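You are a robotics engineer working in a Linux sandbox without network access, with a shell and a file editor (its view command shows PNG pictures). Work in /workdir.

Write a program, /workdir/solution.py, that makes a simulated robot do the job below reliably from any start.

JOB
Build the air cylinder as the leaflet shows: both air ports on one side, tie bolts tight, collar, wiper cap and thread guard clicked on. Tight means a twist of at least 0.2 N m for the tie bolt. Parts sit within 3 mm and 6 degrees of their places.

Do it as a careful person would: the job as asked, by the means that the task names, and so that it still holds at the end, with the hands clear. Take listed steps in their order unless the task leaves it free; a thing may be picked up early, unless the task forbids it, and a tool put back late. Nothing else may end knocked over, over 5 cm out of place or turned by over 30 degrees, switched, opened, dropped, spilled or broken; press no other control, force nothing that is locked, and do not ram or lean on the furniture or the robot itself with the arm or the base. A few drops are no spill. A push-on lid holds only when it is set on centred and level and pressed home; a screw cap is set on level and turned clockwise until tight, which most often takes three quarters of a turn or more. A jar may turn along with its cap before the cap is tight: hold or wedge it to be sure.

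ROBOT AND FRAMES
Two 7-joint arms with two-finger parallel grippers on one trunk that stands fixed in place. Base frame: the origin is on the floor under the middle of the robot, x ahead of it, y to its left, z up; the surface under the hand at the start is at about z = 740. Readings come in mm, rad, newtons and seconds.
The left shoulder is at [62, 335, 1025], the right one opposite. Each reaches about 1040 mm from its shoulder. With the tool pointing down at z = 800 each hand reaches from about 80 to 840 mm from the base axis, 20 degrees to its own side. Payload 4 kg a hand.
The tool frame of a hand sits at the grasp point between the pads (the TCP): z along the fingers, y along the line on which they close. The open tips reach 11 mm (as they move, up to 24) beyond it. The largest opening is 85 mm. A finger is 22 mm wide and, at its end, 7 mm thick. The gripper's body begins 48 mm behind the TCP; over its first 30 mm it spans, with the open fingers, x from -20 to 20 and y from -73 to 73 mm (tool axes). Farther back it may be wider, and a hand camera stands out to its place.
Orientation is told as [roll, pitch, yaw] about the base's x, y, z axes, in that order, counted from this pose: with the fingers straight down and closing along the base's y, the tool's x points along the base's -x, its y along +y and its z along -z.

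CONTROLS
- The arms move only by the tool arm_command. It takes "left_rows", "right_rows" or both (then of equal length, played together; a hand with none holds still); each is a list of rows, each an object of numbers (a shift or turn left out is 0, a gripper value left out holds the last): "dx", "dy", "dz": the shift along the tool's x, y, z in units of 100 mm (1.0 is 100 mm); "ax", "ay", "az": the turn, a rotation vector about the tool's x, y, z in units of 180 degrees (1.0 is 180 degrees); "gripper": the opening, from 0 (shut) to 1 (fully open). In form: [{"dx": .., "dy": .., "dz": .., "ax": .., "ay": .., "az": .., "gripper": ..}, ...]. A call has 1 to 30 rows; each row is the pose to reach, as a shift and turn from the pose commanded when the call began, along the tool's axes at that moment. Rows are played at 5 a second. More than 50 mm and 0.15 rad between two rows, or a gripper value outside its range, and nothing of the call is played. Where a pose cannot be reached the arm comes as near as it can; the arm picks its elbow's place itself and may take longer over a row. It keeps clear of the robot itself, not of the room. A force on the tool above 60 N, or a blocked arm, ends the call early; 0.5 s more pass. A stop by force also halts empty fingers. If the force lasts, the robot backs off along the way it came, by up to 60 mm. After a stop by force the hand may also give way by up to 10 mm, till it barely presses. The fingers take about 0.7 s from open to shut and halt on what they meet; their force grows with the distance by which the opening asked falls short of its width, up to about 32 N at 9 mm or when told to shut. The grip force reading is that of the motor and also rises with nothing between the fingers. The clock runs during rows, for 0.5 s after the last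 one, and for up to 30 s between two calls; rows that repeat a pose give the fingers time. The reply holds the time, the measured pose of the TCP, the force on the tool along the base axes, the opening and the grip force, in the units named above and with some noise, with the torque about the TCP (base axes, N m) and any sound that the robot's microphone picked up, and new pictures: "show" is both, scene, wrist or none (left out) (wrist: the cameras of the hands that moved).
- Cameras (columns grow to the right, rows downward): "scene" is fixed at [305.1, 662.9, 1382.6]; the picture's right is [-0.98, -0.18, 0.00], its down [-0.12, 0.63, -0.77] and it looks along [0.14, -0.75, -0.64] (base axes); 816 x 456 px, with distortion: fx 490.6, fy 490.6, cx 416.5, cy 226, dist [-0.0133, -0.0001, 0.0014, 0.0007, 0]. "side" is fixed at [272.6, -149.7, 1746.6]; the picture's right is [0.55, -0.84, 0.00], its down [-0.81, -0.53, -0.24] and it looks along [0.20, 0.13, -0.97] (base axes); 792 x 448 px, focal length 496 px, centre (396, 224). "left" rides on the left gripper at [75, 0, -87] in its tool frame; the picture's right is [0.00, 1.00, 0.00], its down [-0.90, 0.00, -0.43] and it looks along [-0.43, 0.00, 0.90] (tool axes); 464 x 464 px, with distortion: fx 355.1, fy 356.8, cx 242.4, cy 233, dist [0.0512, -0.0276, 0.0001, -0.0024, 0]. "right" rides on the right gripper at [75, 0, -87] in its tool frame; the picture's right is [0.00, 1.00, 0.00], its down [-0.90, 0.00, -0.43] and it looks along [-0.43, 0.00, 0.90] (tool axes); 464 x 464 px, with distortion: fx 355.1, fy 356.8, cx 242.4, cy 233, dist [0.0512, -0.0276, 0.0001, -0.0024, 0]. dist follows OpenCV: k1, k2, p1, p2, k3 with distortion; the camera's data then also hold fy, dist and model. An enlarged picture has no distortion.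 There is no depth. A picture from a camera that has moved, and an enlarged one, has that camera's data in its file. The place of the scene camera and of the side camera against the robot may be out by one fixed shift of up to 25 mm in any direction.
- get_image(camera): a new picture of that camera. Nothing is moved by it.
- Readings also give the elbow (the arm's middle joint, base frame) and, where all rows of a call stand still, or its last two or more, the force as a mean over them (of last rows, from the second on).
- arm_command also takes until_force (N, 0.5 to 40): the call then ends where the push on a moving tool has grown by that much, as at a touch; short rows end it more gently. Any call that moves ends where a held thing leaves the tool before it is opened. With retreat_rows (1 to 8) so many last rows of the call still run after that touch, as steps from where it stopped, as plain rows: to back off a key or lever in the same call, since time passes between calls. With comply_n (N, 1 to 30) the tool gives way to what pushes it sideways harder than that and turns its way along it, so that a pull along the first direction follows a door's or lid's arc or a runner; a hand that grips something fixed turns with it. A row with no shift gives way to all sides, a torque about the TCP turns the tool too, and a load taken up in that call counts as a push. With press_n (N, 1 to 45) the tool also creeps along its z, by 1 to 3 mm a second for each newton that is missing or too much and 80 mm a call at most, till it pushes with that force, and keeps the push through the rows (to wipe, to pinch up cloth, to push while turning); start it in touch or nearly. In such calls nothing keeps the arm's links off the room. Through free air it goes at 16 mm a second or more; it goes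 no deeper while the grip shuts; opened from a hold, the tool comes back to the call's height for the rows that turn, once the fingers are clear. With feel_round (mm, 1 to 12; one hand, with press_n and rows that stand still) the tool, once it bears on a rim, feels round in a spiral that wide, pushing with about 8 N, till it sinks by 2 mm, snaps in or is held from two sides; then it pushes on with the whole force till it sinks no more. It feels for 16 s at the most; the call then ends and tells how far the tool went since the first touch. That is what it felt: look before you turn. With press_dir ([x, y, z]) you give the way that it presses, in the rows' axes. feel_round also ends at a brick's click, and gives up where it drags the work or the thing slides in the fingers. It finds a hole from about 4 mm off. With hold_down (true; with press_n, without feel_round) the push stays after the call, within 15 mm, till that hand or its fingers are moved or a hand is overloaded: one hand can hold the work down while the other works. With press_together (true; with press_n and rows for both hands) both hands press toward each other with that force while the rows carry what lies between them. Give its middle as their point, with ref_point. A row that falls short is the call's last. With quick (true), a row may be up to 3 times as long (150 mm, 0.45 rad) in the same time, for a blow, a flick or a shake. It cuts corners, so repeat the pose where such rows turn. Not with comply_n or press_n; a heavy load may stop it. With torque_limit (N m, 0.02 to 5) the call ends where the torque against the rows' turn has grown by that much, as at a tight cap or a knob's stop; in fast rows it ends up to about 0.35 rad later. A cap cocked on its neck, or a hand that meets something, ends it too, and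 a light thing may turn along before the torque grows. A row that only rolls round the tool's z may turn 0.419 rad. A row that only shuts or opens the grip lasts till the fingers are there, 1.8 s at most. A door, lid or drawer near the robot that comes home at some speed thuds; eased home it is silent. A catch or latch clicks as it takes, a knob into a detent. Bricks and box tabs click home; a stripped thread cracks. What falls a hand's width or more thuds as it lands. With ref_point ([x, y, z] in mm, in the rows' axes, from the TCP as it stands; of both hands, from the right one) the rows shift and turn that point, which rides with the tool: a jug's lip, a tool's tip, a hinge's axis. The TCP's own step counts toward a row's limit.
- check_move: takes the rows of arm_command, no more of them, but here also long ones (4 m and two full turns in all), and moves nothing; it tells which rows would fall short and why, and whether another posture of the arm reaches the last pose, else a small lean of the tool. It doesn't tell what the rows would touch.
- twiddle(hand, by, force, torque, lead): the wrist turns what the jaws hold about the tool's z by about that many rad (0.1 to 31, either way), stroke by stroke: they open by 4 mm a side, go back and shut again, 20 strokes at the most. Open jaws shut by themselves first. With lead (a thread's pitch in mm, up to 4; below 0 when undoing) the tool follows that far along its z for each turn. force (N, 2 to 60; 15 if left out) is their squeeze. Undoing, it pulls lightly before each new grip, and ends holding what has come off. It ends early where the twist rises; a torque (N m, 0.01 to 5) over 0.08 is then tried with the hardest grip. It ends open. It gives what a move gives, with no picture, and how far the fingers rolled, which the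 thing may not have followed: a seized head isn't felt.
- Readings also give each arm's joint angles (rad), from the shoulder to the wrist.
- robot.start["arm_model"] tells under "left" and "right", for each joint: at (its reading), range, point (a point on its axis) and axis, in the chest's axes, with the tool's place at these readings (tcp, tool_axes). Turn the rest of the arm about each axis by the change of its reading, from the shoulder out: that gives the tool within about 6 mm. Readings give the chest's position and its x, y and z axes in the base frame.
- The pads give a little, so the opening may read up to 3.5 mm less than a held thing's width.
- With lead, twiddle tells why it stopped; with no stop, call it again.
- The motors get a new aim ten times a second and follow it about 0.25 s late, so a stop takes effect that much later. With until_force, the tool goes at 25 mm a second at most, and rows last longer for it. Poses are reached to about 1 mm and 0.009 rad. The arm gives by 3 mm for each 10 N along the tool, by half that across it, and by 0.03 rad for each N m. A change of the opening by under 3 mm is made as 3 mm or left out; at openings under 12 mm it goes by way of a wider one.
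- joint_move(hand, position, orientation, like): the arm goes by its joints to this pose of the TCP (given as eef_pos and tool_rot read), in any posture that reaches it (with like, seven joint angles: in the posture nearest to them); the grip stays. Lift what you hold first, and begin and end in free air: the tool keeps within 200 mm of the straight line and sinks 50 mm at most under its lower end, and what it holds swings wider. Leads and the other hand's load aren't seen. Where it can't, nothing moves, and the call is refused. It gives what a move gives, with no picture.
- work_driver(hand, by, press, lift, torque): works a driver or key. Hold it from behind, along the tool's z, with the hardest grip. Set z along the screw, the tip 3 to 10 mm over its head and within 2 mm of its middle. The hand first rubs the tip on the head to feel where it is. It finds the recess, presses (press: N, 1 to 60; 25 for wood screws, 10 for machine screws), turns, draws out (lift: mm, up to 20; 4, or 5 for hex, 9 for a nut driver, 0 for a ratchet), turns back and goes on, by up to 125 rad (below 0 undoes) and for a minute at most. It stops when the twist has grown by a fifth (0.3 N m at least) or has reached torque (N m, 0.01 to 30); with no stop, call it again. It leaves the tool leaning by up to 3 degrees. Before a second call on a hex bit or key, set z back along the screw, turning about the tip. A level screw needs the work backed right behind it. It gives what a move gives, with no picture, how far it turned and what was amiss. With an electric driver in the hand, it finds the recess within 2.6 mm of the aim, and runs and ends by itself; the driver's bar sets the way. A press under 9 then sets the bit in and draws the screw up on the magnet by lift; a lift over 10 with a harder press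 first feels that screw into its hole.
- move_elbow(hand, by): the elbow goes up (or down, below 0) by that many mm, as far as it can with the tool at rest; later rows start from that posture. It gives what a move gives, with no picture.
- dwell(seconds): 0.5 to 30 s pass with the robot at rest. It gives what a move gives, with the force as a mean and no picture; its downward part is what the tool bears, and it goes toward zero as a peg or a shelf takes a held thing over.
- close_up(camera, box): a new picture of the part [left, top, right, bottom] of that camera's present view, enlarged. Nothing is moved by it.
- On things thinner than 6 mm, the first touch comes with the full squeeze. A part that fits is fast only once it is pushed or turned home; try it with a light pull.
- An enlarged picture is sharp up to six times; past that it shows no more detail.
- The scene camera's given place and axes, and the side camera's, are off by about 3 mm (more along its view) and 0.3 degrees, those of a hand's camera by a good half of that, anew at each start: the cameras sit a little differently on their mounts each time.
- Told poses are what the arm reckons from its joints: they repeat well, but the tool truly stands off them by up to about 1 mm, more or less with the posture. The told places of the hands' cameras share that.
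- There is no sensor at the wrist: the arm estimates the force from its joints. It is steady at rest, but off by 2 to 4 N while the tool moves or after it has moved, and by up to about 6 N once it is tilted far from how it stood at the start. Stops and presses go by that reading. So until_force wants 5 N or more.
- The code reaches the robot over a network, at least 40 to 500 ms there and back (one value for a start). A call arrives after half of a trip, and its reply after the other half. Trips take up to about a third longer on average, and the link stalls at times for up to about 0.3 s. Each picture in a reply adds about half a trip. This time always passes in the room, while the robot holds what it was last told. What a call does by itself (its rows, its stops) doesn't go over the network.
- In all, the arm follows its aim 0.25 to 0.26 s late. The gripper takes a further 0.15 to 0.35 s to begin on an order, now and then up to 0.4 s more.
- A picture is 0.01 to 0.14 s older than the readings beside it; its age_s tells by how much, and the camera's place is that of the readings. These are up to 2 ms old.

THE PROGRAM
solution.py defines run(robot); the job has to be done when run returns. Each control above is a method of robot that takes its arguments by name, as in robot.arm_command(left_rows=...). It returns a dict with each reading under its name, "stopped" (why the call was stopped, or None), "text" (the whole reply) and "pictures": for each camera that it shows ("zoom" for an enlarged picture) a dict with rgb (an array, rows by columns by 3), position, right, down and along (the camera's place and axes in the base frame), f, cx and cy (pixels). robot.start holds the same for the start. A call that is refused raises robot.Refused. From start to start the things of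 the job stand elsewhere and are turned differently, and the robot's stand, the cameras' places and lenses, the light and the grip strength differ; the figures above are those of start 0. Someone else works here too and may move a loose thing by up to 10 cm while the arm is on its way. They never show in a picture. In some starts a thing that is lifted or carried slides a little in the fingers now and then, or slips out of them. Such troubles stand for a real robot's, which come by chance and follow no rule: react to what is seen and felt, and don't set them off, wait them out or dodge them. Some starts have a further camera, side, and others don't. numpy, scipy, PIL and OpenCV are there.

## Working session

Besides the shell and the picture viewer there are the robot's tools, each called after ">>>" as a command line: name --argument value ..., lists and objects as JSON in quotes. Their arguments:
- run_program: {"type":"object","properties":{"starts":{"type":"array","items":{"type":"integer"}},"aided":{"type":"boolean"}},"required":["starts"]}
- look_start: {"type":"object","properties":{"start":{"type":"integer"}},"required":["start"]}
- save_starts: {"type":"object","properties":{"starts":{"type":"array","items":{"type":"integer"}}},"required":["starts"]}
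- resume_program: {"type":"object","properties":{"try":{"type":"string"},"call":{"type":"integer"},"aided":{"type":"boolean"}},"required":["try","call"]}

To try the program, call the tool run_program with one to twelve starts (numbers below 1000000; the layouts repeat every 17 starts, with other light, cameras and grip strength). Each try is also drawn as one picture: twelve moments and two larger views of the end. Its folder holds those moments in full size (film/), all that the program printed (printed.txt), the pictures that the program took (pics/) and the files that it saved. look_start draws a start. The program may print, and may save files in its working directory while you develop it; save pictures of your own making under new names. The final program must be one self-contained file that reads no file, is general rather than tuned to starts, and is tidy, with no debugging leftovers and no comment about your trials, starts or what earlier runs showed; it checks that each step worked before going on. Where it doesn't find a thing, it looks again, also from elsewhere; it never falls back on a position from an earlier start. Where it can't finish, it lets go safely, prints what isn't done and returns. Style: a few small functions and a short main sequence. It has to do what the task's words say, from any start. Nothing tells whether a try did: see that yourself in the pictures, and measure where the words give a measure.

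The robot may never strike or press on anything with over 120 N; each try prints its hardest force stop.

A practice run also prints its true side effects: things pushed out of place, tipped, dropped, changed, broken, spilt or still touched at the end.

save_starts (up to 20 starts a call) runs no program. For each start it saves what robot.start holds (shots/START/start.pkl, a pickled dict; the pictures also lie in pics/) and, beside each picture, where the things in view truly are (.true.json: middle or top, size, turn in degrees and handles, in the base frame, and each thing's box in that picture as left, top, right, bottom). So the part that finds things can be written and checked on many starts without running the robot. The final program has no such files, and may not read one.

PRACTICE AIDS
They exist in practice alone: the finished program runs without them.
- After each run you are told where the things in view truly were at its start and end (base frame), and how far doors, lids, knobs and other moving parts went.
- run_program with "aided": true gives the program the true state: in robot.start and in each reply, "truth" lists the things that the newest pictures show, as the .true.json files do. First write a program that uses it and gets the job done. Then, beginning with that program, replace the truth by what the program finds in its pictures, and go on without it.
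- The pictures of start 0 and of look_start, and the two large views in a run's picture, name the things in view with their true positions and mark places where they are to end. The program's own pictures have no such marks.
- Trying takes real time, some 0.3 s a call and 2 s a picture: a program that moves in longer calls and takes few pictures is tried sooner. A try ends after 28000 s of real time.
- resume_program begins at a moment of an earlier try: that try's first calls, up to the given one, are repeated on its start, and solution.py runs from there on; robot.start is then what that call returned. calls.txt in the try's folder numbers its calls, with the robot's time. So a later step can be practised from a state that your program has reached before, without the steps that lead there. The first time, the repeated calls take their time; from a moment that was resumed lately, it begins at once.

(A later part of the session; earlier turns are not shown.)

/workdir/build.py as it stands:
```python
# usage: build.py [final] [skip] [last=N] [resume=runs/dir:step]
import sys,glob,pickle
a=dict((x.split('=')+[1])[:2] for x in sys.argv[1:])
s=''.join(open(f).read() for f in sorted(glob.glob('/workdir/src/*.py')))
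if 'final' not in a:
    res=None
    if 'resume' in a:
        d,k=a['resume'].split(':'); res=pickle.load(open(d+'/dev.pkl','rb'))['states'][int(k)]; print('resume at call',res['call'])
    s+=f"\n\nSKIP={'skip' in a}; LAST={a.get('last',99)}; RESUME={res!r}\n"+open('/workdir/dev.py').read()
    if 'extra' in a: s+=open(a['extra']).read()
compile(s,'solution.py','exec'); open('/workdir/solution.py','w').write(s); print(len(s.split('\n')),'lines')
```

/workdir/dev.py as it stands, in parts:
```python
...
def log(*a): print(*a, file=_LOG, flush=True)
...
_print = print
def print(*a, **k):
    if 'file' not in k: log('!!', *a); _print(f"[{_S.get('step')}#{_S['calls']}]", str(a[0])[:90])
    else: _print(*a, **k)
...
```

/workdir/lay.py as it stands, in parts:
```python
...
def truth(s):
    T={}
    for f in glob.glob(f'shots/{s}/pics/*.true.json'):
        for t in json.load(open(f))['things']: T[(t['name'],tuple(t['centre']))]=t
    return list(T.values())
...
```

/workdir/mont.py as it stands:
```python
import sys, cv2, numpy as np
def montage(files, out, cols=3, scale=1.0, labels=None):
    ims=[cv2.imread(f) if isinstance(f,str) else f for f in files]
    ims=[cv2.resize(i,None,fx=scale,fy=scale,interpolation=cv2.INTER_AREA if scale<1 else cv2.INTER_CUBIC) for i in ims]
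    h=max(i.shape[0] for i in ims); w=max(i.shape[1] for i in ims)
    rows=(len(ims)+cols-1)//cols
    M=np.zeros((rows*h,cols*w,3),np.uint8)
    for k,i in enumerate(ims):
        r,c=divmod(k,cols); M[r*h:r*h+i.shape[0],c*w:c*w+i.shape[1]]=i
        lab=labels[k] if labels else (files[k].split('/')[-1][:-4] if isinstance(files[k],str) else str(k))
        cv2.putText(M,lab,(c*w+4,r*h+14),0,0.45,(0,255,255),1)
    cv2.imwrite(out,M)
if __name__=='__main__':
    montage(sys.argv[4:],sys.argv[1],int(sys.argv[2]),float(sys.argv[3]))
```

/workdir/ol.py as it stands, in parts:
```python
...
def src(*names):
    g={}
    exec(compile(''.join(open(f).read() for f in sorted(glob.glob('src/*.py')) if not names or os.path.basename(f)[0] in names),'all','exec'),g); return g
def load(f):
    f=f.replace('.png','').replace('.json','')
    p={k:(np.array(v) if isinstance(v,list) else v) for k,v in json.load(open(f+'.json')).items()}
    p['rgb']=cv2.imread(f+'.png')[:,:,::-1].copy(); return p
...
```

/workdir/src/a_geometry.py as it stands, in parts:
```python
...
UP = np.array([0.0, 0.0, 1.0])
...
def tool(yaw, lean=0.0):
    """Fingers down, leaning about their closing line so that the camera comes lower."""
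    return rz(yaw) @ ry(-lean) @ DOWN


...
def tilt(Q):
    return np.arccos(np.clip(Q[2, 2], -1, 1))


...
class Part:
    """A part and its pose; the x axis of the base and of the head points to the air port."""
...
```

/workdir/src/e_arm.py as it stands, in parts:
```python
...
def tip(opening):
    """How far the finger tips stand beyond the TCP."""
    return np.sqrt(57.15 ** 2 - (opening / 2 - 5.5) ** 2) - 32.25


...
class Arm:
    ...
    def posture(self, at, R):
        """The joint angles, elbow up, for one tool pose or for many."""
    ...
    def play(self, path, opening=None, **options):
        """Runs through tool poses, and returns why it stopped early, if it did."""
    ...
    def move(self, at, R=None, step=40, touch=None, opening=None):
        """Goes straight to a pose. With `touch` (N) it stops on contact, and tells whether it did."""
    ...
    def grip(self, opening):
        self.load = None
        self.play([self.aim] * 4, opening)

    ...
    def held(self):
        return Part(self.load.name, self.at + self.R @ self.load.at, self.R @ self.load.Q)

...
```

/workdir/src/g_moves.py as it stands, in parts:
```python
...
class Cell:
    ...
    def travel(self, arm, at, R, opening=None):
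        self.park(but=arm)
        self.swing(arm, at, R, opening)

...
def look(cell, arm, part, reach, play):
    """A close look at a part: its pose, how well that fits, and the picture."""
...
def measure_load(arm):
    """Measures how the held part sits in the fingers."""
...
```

```bash
cd /workdir && cat > lg.sh <<'E'
#!/bin/bash
# lg.sh run_start from to
d=$(ls -d runs/${1/_/_start})
awk -v a=$2 -v b=$3 '/^  #/{c=substr($1,2)+0} c>=a && c<=b' $d/log.txt | sed -e 's/arm_c/c/; s/until_force=/uf/; s/  */ /g' | cut -c1-${4:-170}
E
chmod +x lg.sh; ./lg.sh 030_37 0 4 250; head -3 runs/030_start37/printed.txt; echo; ./lg.sh 030_37 66 80;  ./lg.sh 030_37 146 160 260
```

```text
==== step 0 get_ready () call 0 t 0 real 0
>> survey 
 #1 joint r t2.7 n0 p[389.5, -359.8, 1127.9] F[0.0, 2.1, 1.3] w85.2 STOP stopped (right hand): the arm was blocked (upper arm on something outs
!! Trouble: stopped (right hand): the arm was blocked (upper arm on something outside); the commanded pose is now the measured one
>> survey 
 #2 joint r t9.8 n0 p[239.3, -330.3, 1120.3] F[0.1, 0.7, 0.1] w85.2
 #3 c r t10.8 n2 uf12 p[239.4, -330.3, 1120.4] F[0.0, 0.8, 0.0] w85.2
 #4 joint l t18.8 n0 p[239.8, 330.1, 1119.8] F[0.7, 0.2, 0.0] w85.2
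[0#1] Trouble: stopped (right hand): the arm was blocked (upper arm on something outside); the c
[1#75] Trouble: the barrel seal is not seen in the fingers
[1#155] Trouble: the right hand falls short of its goal

 #66 c r t191.8 n12 uf6 p[634.8, -139.4, 781.3] F[-1.1, 0.9, 2.9] w24.0
 #67 c r t193.6 n4 p[634.7, -139.3, 780.3] F[-0.6, 0.8, 1.1] w12.0
 #68 c r t195.1 n4 uf6 p[634.9, -139.4, 777.7] F[-0.4, 1.4, 0.9] w12.0
 #69 c r t196.7 n4 p[634.9, -139.4, 777.7] F[-0.4, 1.2, 0.7] w3.9
 #70 c r t198.5 n6 p[634.7, -139.3, 800.7] F[0.5, 0.3, 0.8] w3.9
 #71 c r t200.0 n4 p[634.6, -139.8, 830.4] F[-0.1, 1.7, 1.3] w3.9
>> put goal [515.4 15.64 774. ] entry 785
 #72 c r t201.8 n5 p[634.8, -139.4, 984.8] F[-1.8, 0.0, -0.8] w3.9
 #73 joint r t203.8 n0 p[489.2, 16.1, 984.9] F[-0.4, 0.2, -1.0] w3.9
 #74 c r t211.2 n6 uf12 p[489.8, 15.7, 820.9] F[-1.1, 1.0, 0.3] w3.9
>> measure_load 
 #75 close_up right
 fit barrel seal [514.02 23.14 800.18] moved [-1.52 7.5 3.28] rot [-0.9 4.2 -5.6] score 0.10 col 0.08 vis 0.79
!! Trouble: the barrel seal is not seen in the fingers
>> put_down 
 #76 c r t213.6 n6 p[490.0, 15.7, 984.1] F[0.5, 0.7, -0.1] w3.9
 #77 joint r t215.8 n0 p[359.5, -46.5, 984.3] F[-0.8, 0.6, -0.7] w3.9
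 #78 c r t224.5 n6 uf12 p[359.6, -46.4, 788.8] F[-0.9, -0.2, -0.1] w3.9
 #79 c r t227.0 n11 uf6 p[359.9, -45.8, 767.7] F[-0.8, 1.2, 1.7] w3.9 STOP stopped in row 9 (right hand): the force on the tool changed by as muc
 #80 c r t229.0 n4 p[359.8, -45.7, 767.7] F[-0.6, 1.3, 1.0] w24.0
>> survey 
 #146 c r t359.4 n4 p[477.3, 18.1, 974.0] F[-0.7, 0.3, -1.8] w85.2
 #147 joint r t372.2 n0 p[518.5, 20.3, 970.9] F[-0.5, -1.0, -1.1] w85.2
 #148 c r t378.8 n5 uf12 p[518.1, 20.5, 826.8] F[-1.0, -0.8, 1.1] w63.3
 #149 c r t380.6 n4 p[518.1, 20.5, 826.8] F[-1.2, -0.9, 1.1] w52.5
 #150 c r t383.6 n14 uf6 p[518.2, 20.2, 804.1] F[-1.1, 0.3, 0.3] w52.5 STOP stopped in row 11 (right hand): the force on the tool changed by as mu
 #151 c r t386.0 n9 press_n=25 p[517.3, 20.5, 799.9] F[-8.4, -4.8, 24.4] w54.9
 #152 c r t387.7 n5 p[518.1, 20.9, 810.2] F[-0.7, 3.1, -0.8] w52.5
 #153 c r t388.7 n2 p[518.1, 20.8, 809.9] F[-0.6, 3.2, -0.9] w52.5
 #154 c r t389.8 n2 p[518.1, 20.8, 810.0] F[-0.7, 3.2, -0.9] w52.5
 #155 c r t390.8 n2 p[518.1, 20.8, 810.0] F[-0.5, 3.0, -0.9] w52.5
!! Trouble: the right hand falls short of its goal
>> survey 
 #156 c r t392.7 n5 p[516.5, 19.5, 956.8] F[-0.7, 0.4, -0.5] w52.5
 #157 c r t393.7 n2 p[516.4, 19.5, 956.3] F[-0.8, 0.3, -0.5] w52.5
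 #158 c r t394.8 n2 p[516.4, 19.5, 956.5] F[-0.8, 0.2, -0.5] w52.5
 #159 c r t395.9 n2 p[516.4, 19.5, 956.4] F[-0.6, 0.3, -0.6] w52.5
!! Trouble: the right hand falls short of its goal
>> survey 
 #160 c r t396.9 n2 p[516.4, 19.5, 956.5] F[-0.7, 0.3, -0.5] w52.5
```

```bash
cd /workdir && ./lg.sh 030_34 60 67; ./lg.sh 030_34 96 120; echo;  ./lg.sh 030_36 60 82
```

```text
 #60 c l t174.7 n5 uf12 p[589.6, -40.3, 830.1] F[-0.3, 1.0, 2.2] w23.9
 #61 close_up left
 fit barrel seal [565.27 -40.32 753.55] moved [ 1.31 -2.03 -0.15] rot [ 0. -0. 0.] score 0.67 col 0.48 vis 1.00
 #62 c l t176.3 n2 p[596.2, -42.4, 820.6] F[0.3, 0.5, -0.1] w23.9
 #63 c l t179.4 n12 uf6 p[596.0, -42.1, 780.8] F[-1.1, 0.8, 0.9] w23.9
 #64 c l t181.4 n4 p[596.0, -42.2, 780.9] F[-1.1, 0.7, 0.8] w12.0
 #65 c l t182.9 n4 uf6 p[596.3, -42.5, 776.9] F[-0.7, 0.9, 0.7] w12.0
 #66 c l t184.8 n4 p[596.3, -42.5, 777.0] F[-0.8, 0.9, 0.5] w2.3
 #67 c l t187.0 n4 p[596.7, -42.4, 777.4] F[0.8, 0.4, 0.6] w24.4
!! Trouble: the fingers missed the barrel seal
>> survey 
 #96 joint r t252.6 n0 p[593.6, -39.3, 970.2] F[-0.4, 1.1, -3.1] w85.3
 #97 c r t259.2 n5 uf12 p[593.4, -38.9, 828.9] F[1.0, 0.5, -0.1] w23.7
 #98 close_up right
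 fit barrel seal [568.31 -40.71 753.66] moved [ 0.34 -1.48 0.11] rot [-0. 0. 0.] score 0.65 col 0.41 vis 0.90
 #99 c r t260.8 n2 p[599.0, -40.5, 819.7] F[-0.9, 0.2, -0.8] w23.7
 #100 c r t263.9 n12 uf6 p[598.5, -40.5, 778.9] F[0.4, 0.2, -1.4] w23.7
 #101 c r t265.9 n4 p[598.6, -40.4, 779.1] F[0.4, 0.2, -1.4] w11.7
 #102 c r t267.4 n4 uf6 p[598.8, -40.3, 775.6] F[0.5, 1.9, -0.8] w11.7
 #103 c r t269.7 n4 p[598.8, -40.3, 775.7] F[0.6, 1.7, -0.6] w5.2
 #104 c r t271.6 n6 p[598.6, -40.7, 798.9] F[0.7, 1.3, -1.6] w5.2
 #105 c r t273.2 n4 p[599.1, -40.4, 829.4] F[-0.2, 0.7, -1.4] w5.2
>> put goal [446.92 128.01 774. ] entry 785
 #106 c r t274.9 n5 p[599.0, -40.6, 982.6] F[0.8, -0.8, -0.8] w5.2
 #107 joint r t278.9 n0 p[472.0, 106.1, 982.7] F[-0.6, 1.1, -3.6] w2.1 STOP stopped (right hand): the held thing left the tool; the commanded pose
 #108 joint r t279.9 n0 p[464.6, 110.3, 981.7] F[2.0, -0.7, -1.0] w2.1
 #109 c r t287.4 n6 uf12 p[465.0, 110.4, 818.6] F[-0.2, -0.7, -1.2] w2.1
>> measure_load 
 #110 close_up right
 fit barrel seal [446.14 124.38 787.48] moved [-0.5 -3.64 -9.02] rot [ -6.8 6.1 -44.3] score 0.21 col 0.09 vis 0.68
<< load [ -3.18 -23.33 31.06] world tilt [ -6.8 6.1 -44.3]
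 #111 close_up right
 fit base [446.79 127.92 739.96] moved [-0.14 -0.09 -0.04] rot [ 0. -0. -179.2] score 0.83 col 0.92 vis 0.41
 #112 c r t289.8 n3 p[462.0, 110.4, 820.8] F[0.8, -0.3, -1.5] w2.1
 #113 c r t291.8 n6 uf6 p[462.5, 110.6, 807.5] F[0.6, -1.4, -1.3] w2.1
 #114 c r t293.7 n4 p[462.7, 110.5, 807.9] F[1.0, -2.1, -0.2] w12.0
 #115 c r t295.4 n5 p[462.2, 110.2, 832.9] F[0.8, 0.0, -2.3] w12.0
>> inspect 
 #116 c r t297.3 n5 p[462.7, 109.9, 973.4] F[1.3, 0.4, -1.6] w12.0
 #117 joint r t302.1 n0 p[474.3, 100.8, 973.6] F[0.0, 0.8, -0.8] w12.0
 #118 c r t307.5 n4 uf12 p[474.1, 100.9, 863.6] F[-0.2, 0.5, -1.0] w85.3
 #119 close_up right
 fit base [446.87 128.07 739.31] moved [ 0.08 0.15 -0.69] rot [ -0. -0. -179.2] score 0.79 col 0.93 vis 1.00
 #120 close_up right
<< inspect None
!! Trouble: the barrel seal is not seen on the cylinder
>> survey 

 #60 c l t165.0 n5 uf12 p[640.0, -44.3, 830.4] F[-1.5, 1.8, 0.6] w24.4
 #61 close_up left
 fit barrel seal [664.75 -40.76 754.06] moved [-1.06 1.38 0.36] rot [ 0. 0. -0.] score 0.64 col 0.40 vis 1.00
 #62 c l t166.3 n2 p[634.4, -43.8, 821.3] F[-1.5, 2.2, 0.2] w24.4
 #63 c l t169.3 n12 uf6 p[633.9, -43.6, 780.9] F[-1.0, -1.7, -1.4] w24.4
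 #64 c l t171.1 n4 p[633.9, -43.5, 780.9] F[-0.4, -1.0, -0.7] w11.5
 #65 c l t172.5 n4 uf6 p[633.8, -43.3, 778.0] F[0.2, -1.0, -1.1] w11.5
 #66 c l t174.3 n4 p[633.9, -43.4, 778.1] F[0.3, -1.0, -1.0] w3.1
 #67 c l t176.1 n6 p[634.2, -44.1, 801.2] F[-1.0, 0.2, 1.0] w3.1
 #68 c l t177.5 n4 p[634.2, -43.5, 830.5] F[-1.3, 0.0, -0.4] w3.1
>> put goal [539. 78.81 774. ] entry 785
 #69 c l t179.2 n5 p[634.5, -43.6, 984.8] F[-0.4, 1.3, 0.5] w3.1
 #70 joint l t185.8 n0 p[546.1, 103.9, 984.5] F[-0.7, 2.1, 0.4] w3.1
 #71 c l t193.1 n6 uf12 p[546.0, 104.0, 821.2] F[-0.9, 0.6, 0.2] w3.1
>> measure_load 
 #72 close_up left
 fit barrel seal [534.53 79.28 790.55] moved [-4.42 0.43 -6.76] rot [ 0.9 -0.8 -110. ] score 0.16 col 0.10 vis 0.70
<< load [ 2.33 27.03 30.76] world tilt [ 0.9 -0.8 -110. ]
 #73 close_up left
 fit base [538.37 79.86 740.44] moved [-0.64 1.05 0.44] rot [ 0. -0. 160.6] score 0.80 col 0.98 vis 0.42
 #74 c l t194.8 n2 p[549.6, 104.8, 820.5] F[-1.1, 0.0, 1.5] w3.1
 #75 c l t196.6 n6 uf6 p[549.9, 105.3, 807.2] F[-1.0, 0.8, -0.3] w3.1
 #76 c l t198.2 n4 p[549.8, 105.3, 807.2] F[-1.0, 0.8, -0.2] w12.0
 #77 c l t199.8 n5 p[550.0, 104.7, 832.3] F[-0.3, 0.1, -1.2] w12.0
>> inspect 
 #78 c l t201.6 n5 p[550.1, 105.1, 973.8] F[-1.5, 1.5, -0.3] w12.0
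 #79 joint l t208.5 n0 p[501.0, 69.7, 973.2] F[1.4, -0.5, 0.8] w12.0
 #80 c l t213.7 n4 uf12 p[501.4, 69.8, 863.8] F[-0.3, 1.1, 2.1] w84.8
 #81 close_up left
 fit base [538.15 80.15 740.19] moved [-0.22 0.29 0.19] rot [ 0. -0. 160.6] score 0.73 col 0.99 vis 1.00
 #82 close_up left
<< inspect None
!! Trouble: the barrel seal is not seen on the cylinder
>> survey 
```

```bash
cd /workdir && ./lg.sh 029_37 0 3 250; grep -l "blocked" runs/*/log.txt runs/*/printed.txt; head -3 runs/029_start37/printed.txt; ls runs/030_start37/film | head -3; python3 - <<'E'
import pickle,json
s=pickle.load(open('/workdir/shots/3/start.pkl','rb'))
print({k:v for k,v in s.items() if k not in('pictures','text','arm_model')})
E
python3 mont.py m1.png 2 0.9 runs/030_start37/pics/000_scene.png runs/030_start37/film/$(ls runs/030_start37/film | head -1) runs/030_start37/film/$(ls runs/030_start37/film | tail -1); python3 sf.py 030_34:110 030_36:72 030_37:75 && cp m1.png m2.png; python3 mont.py m1.png 2 0.9 runs/030_start37/pics/000_scene.png runs/030_start37/film/$(ls runs/030_start37/film | head -1) runs/030_start37/film/$(ls runs/030_start37/film | tail -1)
```

```text
==== step 0 get_ready () call 0 t 0 real 0
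>> survey 
 #1 joint r t8.1 n0 p[240.0, -329.9, 1120.1] F[0.5, 0.7, -1.0] w85.2
 #2 c r t9.1 n2 uf12 p[239.9, -330.0, 1120.1] F[0.7, 0.6, -1.1] w85.2
 #3 joint l t17.0 n0 p[240.5, 329.8, 1119.8] F[1.1, 2.3, -0.2] w85.2
runs/030_start37/log.txt
runs/030_start37/printed.txt
3/0: z775.8 w5.1>5.1 d[ 0.8  0.  -0.3] t1
3/3: z776.5 w5.1>5.1 d[ 0.7  0.1 -0.5] t1
3/4.5: z776.3 w5.7>5.7 d[ 1.2 -0.3 -0.5] t1
00_0s.png
01_24s.png
02_42s.png
{'stopped': None, 't': 0.0, 'left_eef_pos': [447.1, 108.2, 1034.8], 'left_tool_rot': [0.002, -0.002, 0.0], 'left_force': [0.0, 0.0, 0.0], 'left_ft_torque': [0.0, 0.0, 0.0], 'left_width': 85.3, 'left_grip_force': 0.1, 'left_joint angles': [0.122, 0.405, -0.593, 1.459, 0.23, 1.346, 2.414], 'left_elbow': [222.0, 317.1, 1412.9], 'right_eef_pos': [377.5, -262.7, 1132.0], 'right_tool_rot': [0.0, -0.002, 0.0], 'right_force': [0.0, 0.0, 0.0], 'right_ft_torque': [0.0, 0.0, 0.0], 'right_width': 85.3, 'right_grip_force': 0.1, 'right_joint angles': [2.133, -0.538, 1.232, 1.587, 0.511, 1.726, 2.278], 'right_elbow': [180.0, -502.0, 1389.0], 'chest position': [-0.0, -0.1, 1025.0], 'chest axes': [[1.0, 0.0004, 0.0], [-0.0004, 1.0, 0.0], [0.0, 0.0, 1.0]]}
3
```

View /workdir/m1.png

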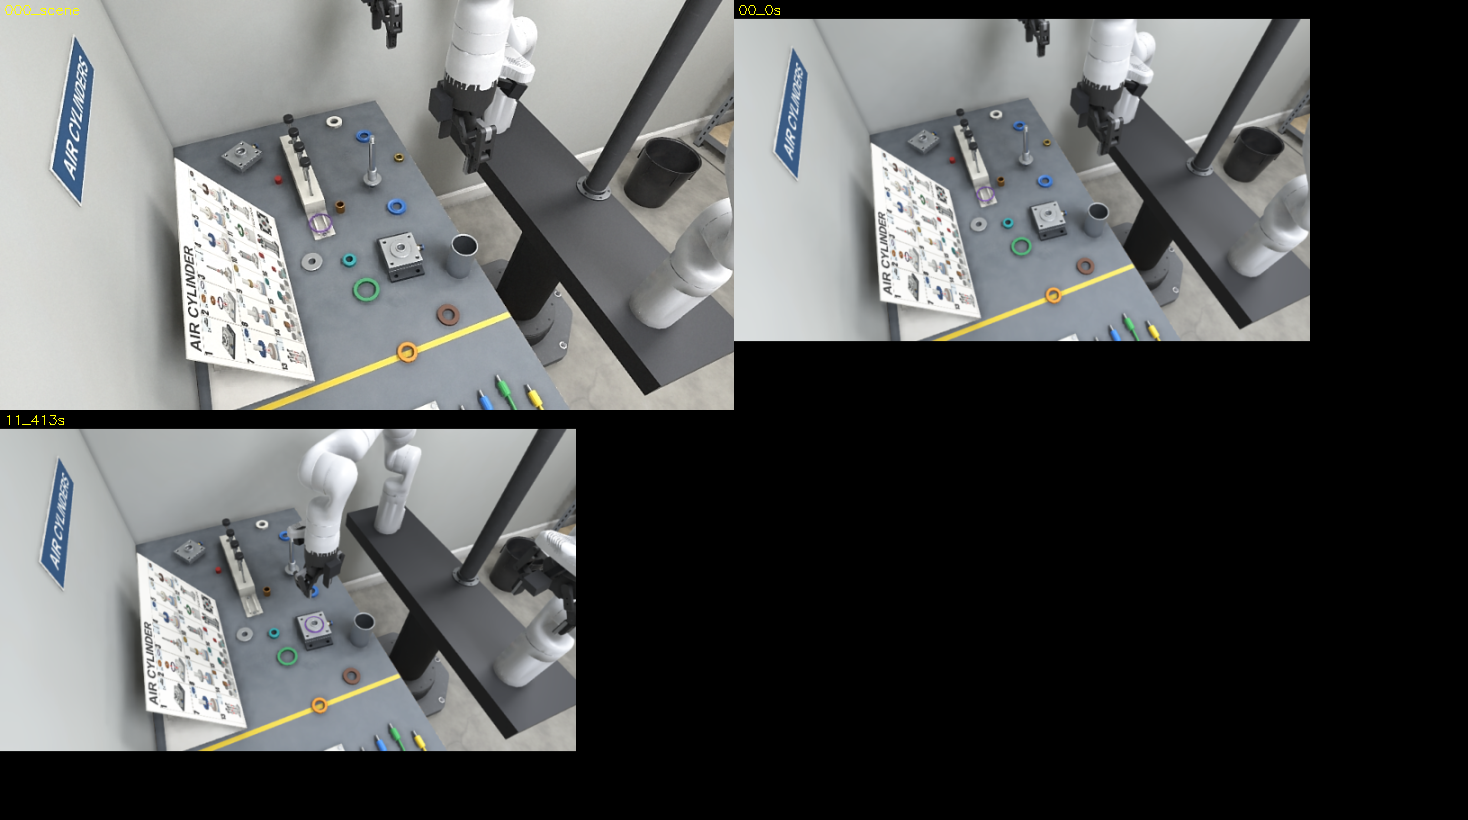

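View /workdir/m2.png

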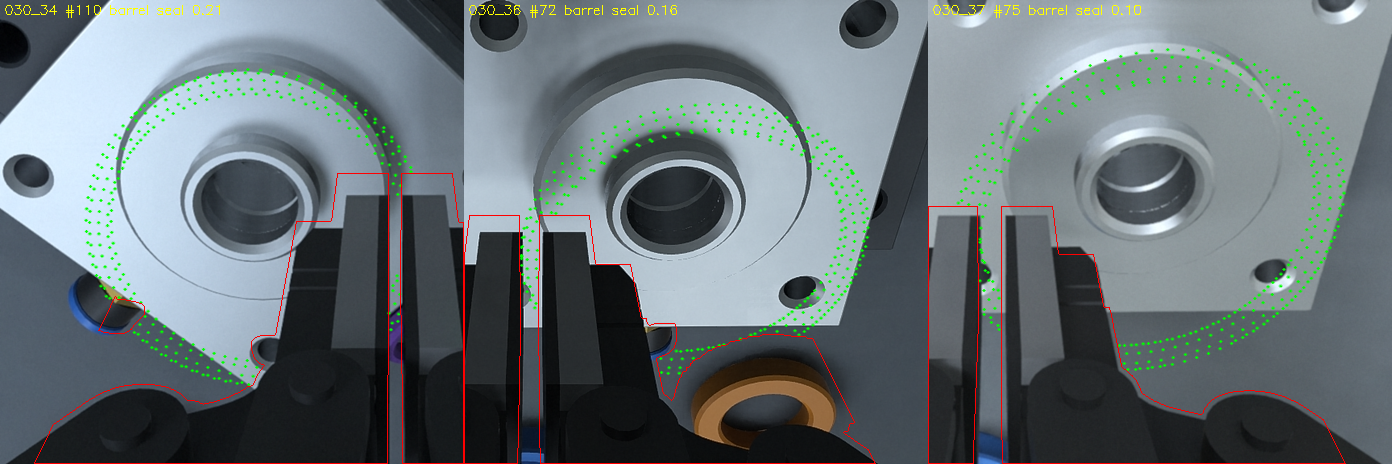

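```bash
cd /workdir && cat > t8.py <<'E'
import ol,pickle,numpy as np
from lay import truth
g=ol.src()
class Rb: pass
for s in range(17):
    r=Rb(); r.start=pickle.load(open(f'shots/{s}/start.pkl','rb'))
    for k,v in r.start.items():
        if isinstance(v,list): r.start[k]=np.array(v)
    wall=[t for t in truth(s) if t['name']=='barrel seal'][0]['centre'][1]-457
    out=f'{s} wall {wall:.0f}'
    for h in ('right','left'):
        a=g['Arm'](r,h); q=np.linspace(a.joints,a.posture(a.rest,g['tool'](np.pi)),30)
        e=a.shoulder+420.8*g['Rotation'].from_euler('ZYZ',q[:,:3]).apply([0,0,1])
        out+=f' | {h[0]} {a.at.round()} q{a.joints[:3]} e0 {e[0,1]:.0f} ext {(e[:,1].min() if h=="right" else e[:,1].max()):.0f}'
    print(out)
E
python3 t8.py; grep -h "==== step 1" runs/030_start3[45]/log.txt; head -1 runs/030_start36/calls.txt
cat > x1.py <<'E'


def mount(cell, again, name, height, corner=None):
    part = [p for p in cell.bench.loose if p.name == name][0]
    arm = cell.arms[0]; R = tool(np.pi * 0.8)
    def tcp(): return part.at + tip(26) * UP
    cell.travel(arm, tcp() + 50 * UP, R, 24)
    res = []
    for k, (op, dz) in enumerate([(32, 0.3), (33, 0.3), (35, 0.3), (38, 0.3), (45, 0.3), (33, 1), (35, 1), (33, 0), (35, 0)]):
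        log('-- variant', op, dz)
        seen, score, view = look(cell, arm, part, 8, (2, 2, 0.3, 0, 0, 0))
        if score < 0.3: break
        part.at = seen.at; part.at[2] = 753.7
        at = tcp()
        arm.move(at + 10 * UP, R, opening=24)
        arm.move(at - 4 * UP, step=2, touch=5); z = arm.at[2]
        if dz: arm.move(arm.aim[0] + dz * UP)
        arm.play([arm.aim] * 4, op); w0 = arm.width
        arm.load = Part(name, (part.at - arm.at) @ arm.R, arm.R.T @ part.Q); l0 = arm.load.at
        try:
            arm.move(at + 20 * UP, step=5); arm.move(at + 120 * UP, step=40); arm.move(at + 20 * UP, step=40)
            measure_load(arm)
            res.append(f'{op}/{dz}: z{z:.1f}>{_S["fits"][-1][6]:.2f} w{w0}>{arm.width} l{(arm.load.at).round(1)} t{np.degrees(tilt(arm.held().Q)):.0f}')
        except Trouble as e:
            res.append(f'{op}/{dz}: z{z:.1f} w{w0} LOST')
        arm.move(at + 1 * UP, step=3, touch=6)
        arm.grip(24); arm.move(at + 50 * UP, step=8)
        log(res[-1])
    _print('\n'.join(res))
E
python3 build.py last=1 extra=x1.py resume=runs/030_start34:1
```

```text
0 wall -497 | r [ 484. -398. 1096.] q[ 0.59  0.43 -1.19] e0 -233 ext -339 | l [ 452.   85. 1049.] q[-0.29  0.41 -0.41] e0 282 ext 334
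1 wall -497 | r [ 473. -397. 1069.] q[ 0.68  0.46 -1.31] e0 -213 ext -340 | l [ 454.   74. 1125.] q[-0.37  0.4  -0.34] e0 270 ext 336
2 wall -497 | r [ 505. -202. 1033.] q[-0.22  0.5   0.81] e0 -374 ext -374 | l [ 503.  205. 1046.] q[ 0.31  0.55 -0.99] e0 396 ext 396
3 wall -597 | r [ 378. -263. 1132.] q[ 2.13 -0.54 -1.23] e0 -513 ext -528 | l [ 447.  108. 1035.] q[-0.12  0.41 -0.59] e0 310 ext 332
4 wall -497 | r [ 480. -256. 1081.] q[-0.5   0.46  1.07] e0 -419 ext -419 | l [ 451.   88. 1110.] q[-0.33  0.38 -0.36] e0 280 ext 335
5 wall -547 | r [ 371. -272. 1135.] q[-1.03  0.41  1.73] e0 -472 ext -472 | l [ 448.  106. 1040.] q[-0.15  0.4  -0.55] e0 305 ext 332
6 wall -497 | r [ 423. -182. 1137.] q[-0.15  0.25  0.73] e0 -346 ext -346 | l [ 420.  186. 1076.] q[ 0.15  0.25 -0.68] e0 346 ext 346
7 wall -597 | r [ 469. -275. 1046.] q[-0.62  0.49  1.17] e0 -445 ext -445 | l [ 446.  109. 1113.] q[-0.21  0.36 -0.47] e0 300 ext 333
8 wall -597 | r [ 426. -338. 1079.] q[ 2.04 -0.57 -1.45] e0 -533 ext -541 | l [ 459.   15. 1142.] q[-0.59  0.5  -0.15] e0 217 ext 338
9 wall -497 | r [ 439. -136. 1068.] q[-0.02  0.36  0.72] e0 -334 ext -334 | l [ 434.  153. 1096.] q[-0.06  0.28 -0.52] e0 323 ext 331
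10 wall -547 | r [ 417. -194. 1131.] q[-0.28  0.25  0.85] e0 -358 ext -358 | l [ 440.  135. 1083.] q[-0.12  0.32 -0.51] e0 315 ext 332
11 wall -497 | r [ 442. -127. 1072.] q[0.03 0.36 0.67] e0 -326 ext -330 | l [ 418.  191. 1072.] q[ 0.45  0.37 -1.16] e0 397 ext 397
12 wall -547 | r [ 435. -449. 1035.] q[ 0.34  0.27 -0.85] e0 -292 ext -336 | l [ 459.   -9. 1142.] q[-0.68  0.55 -0.04] e0 193 ext 339
13 wall -497 | r [ 432. -159. 1122.] q[0.   0.28 0.59] e0 -330 ext -330 | l [ 427.  173. 1103.] q[ 0.32  0.36 -1.06] e0 377 ext 377
14 wall -497 | r [ 390. -243. 1121.] q[-0.56  0.14  0.94] e0 -361 ext -361 | l [ 434.  152. 1109.] q[-0.13  0.27 -0.42] e0 315 ext 332
15 wall -547 | r [ 475. -264. 1059.] q[-0.62  0.59  1.35] e0 -467 ext -467 | l [ 444.  120. 1053.] q[-0.02  0.4  -0.72] e0 328 ext 331
16 wall -547 | r [ 391. -242. 1133.] q[-0.82  0.37  1.53] e0 -441 ext -441 | l [ 517.  167. 1041.] q[ 0.06  0.52 -0.68] e0 342 ext 342
==== step 1 mount ('barrel seal', 34) call 57 t 162.7 real 110
==== step 1 mount ('barrel seal', 34) call 57 t 170.4 real 106
1 8.2 s joint_move
resume at call 57
1506 lines
```

>>> resume_program --try "030_start34" --call 57

```text
start 34: the program ran to its end; ended at 365 s after 112 calls; force stops 0; side effects: none; picture: runs/031_start34/film.png
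truly, at the start (base frame, mm): cylinder base middle [439.0, 129.0, 762.0], turned -89.0 degrees; barrel seal middle [565.0, -40.0, 755.0], turned -90.0 degrees; bumper ring middle [342.0, 76.0, 744.0], turned -72.0 degrees; piston rod middle [309.0, -172.0, 828.0], turned -171.0 degrees; piston seal middle [372.0, -254.0, 744.0], turned -135.0 degrees; guide ring middle [477.0, -140.0, 745.0], turned -15.0 degrees; magnet ring middle [317.0, 264.0, 744.0], turned 68.0 degrees; piston seal middle [393.0, -172.0, 744.0], turned 82.0 degrees; piston disc middle [365.0, -69.0, 744.0], turned -164.0 degrees; cylinder barrel middle [508.0, 306.0, 788.0], turned 102.0 degrees; stepped seal middle [560.0, 150.0, 745.0], turned 162.0 degrees; cylinder head middle [414.0, -362.0, 759.0], turned 96.0 degrees; guide bush middle [652.0, -257.0, 753.0], turned 63.0 degrees; tie bolt middle [566.0, -111.0, 826.0], turned -90.0 degrees; tie bolt middle [566.0, -167.0, 826.0], turned -90.0 degrees; tie bolt middle [566.0, -223.0, 826.0], turned -90.0 degrees
truly, at the end (base frame, mm): cylinder base middle [439.0, 129.0, 762.0], turned -89.0 degrees; barrel seal middle [562.0, -43.0, 755.0], turned -87.0 degrees; bumper ring middle [342.0, 76.0, 744.0], turned -72.0 degrees; piston rod middle [309.0, -172.0, 828.0], turned -171.0 degrees; piston seal middle [372.0, -254.0, 744.0], turned -135.0 degrees; guide ring middle [477.0, -140.0, 745.0], turned -15.0 degrees; magnet ring middle [317.0, 264.0, 744.0], turned 68.0 degrees; piston seal middle [393.0, -172.0, 744.0], turned 82.0 degrees; piston disc middle [365.0, -69.0, 744.0], turned -164.0 degrees; cylinder barrel middle [508.0, 306.0, 788.0], turned 102.0 degrees; stepped seal middle [560.0, 150.0, 745.0], turned 162.0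 degrees; cylinder head middle [414.0, -362.0, 759.0], turned 96.0 degrees; guide bush middle [652.0, -257.0, 753.0], turned 63.0 degrees; tie bolt middle [566.0, -111.0, 826.0], turned -90.0 degrees; tie bolt middle [566.0, -167.0, 826.0], turned -90.0 degrees; tie bolt middle [566.0, -223.0, 826.0], turned -90.0 degrees
32/0.3: z776.5>0.65 w31.7>31.7 l[ 0.4  0.5 22.6] t1
33/0.3: z776.4>0.66 w32.5>32.5 l[-0.3  0.5 22.9] t1
35/0.3: z776.3>0.65 w34.8>34.8 l[ 0.1  0.4 21.3] t1
38/0.3: z776.3>0.61 w38.5>38.5 l[ 0.4  0.8 21. ] t2
45/0.3: z776.2>0.58 w43.2>43.2 l[ 0.6  0.7 20.6] t1
33/1: z776.4>0.64 w32.5>32.5 l[-0.3  0.9 23.8] t1
35/1: z776.5>0.64 w35.1>35.1 l[ 0.   1.4 23.7] t1
33/0: z776.5>0.66 w32.8>32.8 l[-0.1  0.7 22.6] t1
35/0: z776.6>0.63 w34.3>34.3 l[ 0.1  0.1 22.9] t1
[2#166] Not done: mount the bumper ring; mount the piston rod; mount the piston seal; mount the gu
t 365.2 real 74 calls 169
```

```bash
cd /workdir && ./lg.sh 030_36 158 175; echo ...; ./lg.sh 030_36 196 202;  ./lg.sh 030_36 272 283; grep "<< inspect" runs/030_start3[56]/log.txt; python3 sf.py 030_36:167:168 030_36:240:300:piston; ls runs/030_start36/pics/*zoom.png | wc -l
```

```text
 #158 c r t382.9 n4 p[537.8, 41.5, 973.7] F[2.0, -0.9, 1.1] w84.8
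 #159 joint r t389.8 n0 p[856.5, -195.4, 974.4] F[1.1, 0.6, -0.3] w84.8
 #160 c r t391.3 n2 uf12 p[856.3, -194.8, 967.8] F[-0.6, -0.4, 0.3] w29.5
 #161 close_up right
 fit piston rod [ 861.84 -194.67 739.83] moved [ 0.05 -1.04 -0.17] rot [0. 0. 0.] score 0.61 col 0.98 vis 1.00
 #162 c r t392.7 n2 p[856.5, -196.5, 958.4] F[-0.2, -0.5, 1.5] w29.5
 #163 c r t396.7 n17 uf6 p[857.0, -196.2, 897.9] F[0.9, 0.5, 1.5] w29.5
 #164 c r t398.5 n4 p[857.1, -196.2, 898.3] F[0.7, 0.5, 1.8] w15.6
 #165 c r t400.3 n6 p[856.6, -196.4, 917.7] F[0.8, 0.1, -3.4] w15.6
 #166 c r t401.9 n5 p[856.6, -196.5, 967.7] F[0.5, 0.5, -2.1] w15.6
>> put goal [538.49 80.36 764. ] entry 788
 #167 c r t403.0 n2 p[856.9, -195.7, 1007.2] F[-0.2, 0.9, -1.8] w15.6
 #168 c r t404.0 n2 p[857.1, -195.9, 1043.5] F[0.0, -0.4, -2.2] w15.6
 #169 c r t405.0 n2 p[856.7, -196.3, 1083.5] F[-0.2, -0.5, -1.2] w15.6
 #170 c r t406.0 n2 p[856.2, -195.9, 1120.9] F[-0.5, 0.0, -1.4] w15.6
 #171 joint r t408.5 n0 p[536.6, 75.5, 1118.6] F[0.9, -1.7, -2.2] w15.6
 #172 c r t415.7 n6 uf12 p[537.0, 75.4, 957.8] F[-0.4, -0.9, -1.9] w15.6
>> measure_load 
 #173 close_up right
 fit piston rod [538.56 79.37 803.11] moved [-0.36 -0.46 3.79] rot [-0.4 0.2 55.5] score 0.62 col 0.92 vis 0.73
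<< load [-63.3 -0.43 141.21] world tilt [-0.4 0.2 55.5]
 #174 close_up right
 fit base [538.3 79.96 739.76] moved [-0.19 -0.4 -0.24] rot [ 0. -0. 160.8] score 0.77 col 0.99 vis 0.26
 #175 c r t417.5 n2 p[536.5, 74.5, 947.2] F[1.4, -0.3, -1.7] w15.6
...
 #196 c r t446.8 n12 uf6 p[536.4, 76.4, 922.5] F[1.1, -0.3, -1.6] w15.6 STOP stopped in row 12 (right hand): the force on the tool changed by as mu
 #197 c r t448.4 n5 p[535.9, 76.5, 953.3] F[0.9, -0.8, -3.1] w15.6
>> measure_load 
 #198 close_up right
 fit piston rod [538.04 80.03 799.4 ] moved [-0.23 -1.66 0.02] rot [-0.6 0.2 55.8] score 0.61 col 0.88 vis 0.68
<< load [-66.1 0.57 139.04] world tilt [-0.6 0.2 55.8]
 #199 close_up right
 fit base [538.63 79.77 739.89] moved [ 0.14 -0.59 -0.11] rot [ -0. -0. 160.8] score 0.77 col 0.99 vis 0.25
 #200 c r t450.2 n2 p[536.0, 73.6, 946.2] F[1.5, -0.5, -2.5] w15.6
 #201 c r t453.1 n12 uf6 p[536.1, 74.5, 922.2] F[-0.4, -0.4, -0.3] w15.6 STOP stopped in row 12 (right hand): the force on the tool changed by as mu
 #202 c r t454.7 n5 p[535.8, 73.7, 953.9] F[0.1, -0.9, -1.9] w15.6
!! Trouble: the piston rod does not go in
>> put_down 
 #272 c r t605.6 n2 uf12 p[537.8, 80.4, 973.9] F[0.2, -0.7, 1.5] w48.8
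>> measure_load 
 #273 close_up right
 fit piston seal [537.98 79.59 952.04] moved [-0.38 -0.71 0.34] rot [-0.1 -0.4 70.9] score 0.61 col 0.73 vis 0.91
<< load [ 0.33 0.71 21.86] world tilt [-0.1 -0.4 70.9]
 #274 close_up right
 fit base [538.71 80.28 739.5 ] moved [ 0.26 0.07 -0.5 ] rot [ -0. -0. 160.7] score 0.82 col 0.85 vis 0.47
 #275 c r t607.3 n2 p[538.2, 80.5, 966.4] F[0.4, -0.3, 0.7] w48.8
 #276 c r t613.0 n25 uf6 p[538.9, 80.8, 895.2] F[0.6, 0.5, 2.3] w48.8
 #277 c r t614.8 n4 p[538.6, 81.4, 894.8] F[0.1, -0.2, 1.0] w62.8
 #278 c r t616.4 n5 p[538.5, 81.4, 919.9] F[0.7, 0.3, 0.7] w62.8
>> inspect 
 #279 c r t618.0 n3 p[538.8, 81.2, 971.3] F[1.3, 1.0, 0.6] w62.8
 #280 joint r t621.5 n0 p[539.2, 42.0, 973.5] F[-0.1, -0.3, 0.5] w62.8
 #281 c r t625.8 n4 uf12 p[538.6, 42.0, 887.6] F[-0.5, -0.6, 1.0] w85.2
 #282 close_up right
 fit base [538.67 79.74 739.53] moved [-0.04 -0.54 -0.47] rot [ -0. -0. 160.8] score 0.74 col 0.53 vis 0.43
 #283 close_up right
<< inspect None
!! Trouble: the piston seal is not seen on the cylinder
>> survey 
runs/030_start35/log.txt:<< inspect (array([-0.11,  0.54,  0.33]), array([-1.1,  1.3,  0.9]))
runs/030_start35/log.txt:<< inspect (array([-0.13, -0.01,  0.22]), array([-0.1,  0.4, -0. ]))
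runs/030_start35/log.txt:<< inspect (array([ 0.32, -0.18,  1.62]), array([ 0. , -0.3, -0.4]))
runs/030_start35/log.txt:<< inspect (array([ 0.63, -0.17,  1.86]), array([-0.3, -0.4, -0.3]))
runs/030_start35/log.txt:<< inspect (array([-0.35, -0.6 ,  2.24]), array([ 0. , -0.3, -0.2]))
runs/030_start36/log.txt:<< inspect None
runs/030_start36/log.txt:<< inspect None
runs/030_start36/log.txt:<< inspect (array([-0.41, -0.23,  0.33]), array([-0.5, -0.3, -0.2]))
runs/030_start36/log.txt:<< inspect (array([ 0.  , -0.18, -0.43]), array([ 0. , -0.2,  0.1]))
runs/030_start36/log.txt:<< inspect None
runs/030_start36/log.txt:<< inspect (array([-0.07, -0.87,  0.35]), array([-0.4, -0.2,  0. ]))
runs/030_start36/log.txt:<< inspect None
runs/030_start36/log.txt:<< inspect None
runs/030_start36/log.txt:<< inspect (array([-0.15,  0.15,  1.94]), array([ 0.2, -0. ,  0.2]))
runs/030_start36/log.txt:<< inspect (array([-0.69, -0.82, 22.91]), array([  9.3, -20.4,  -3.3]))
4
62
```

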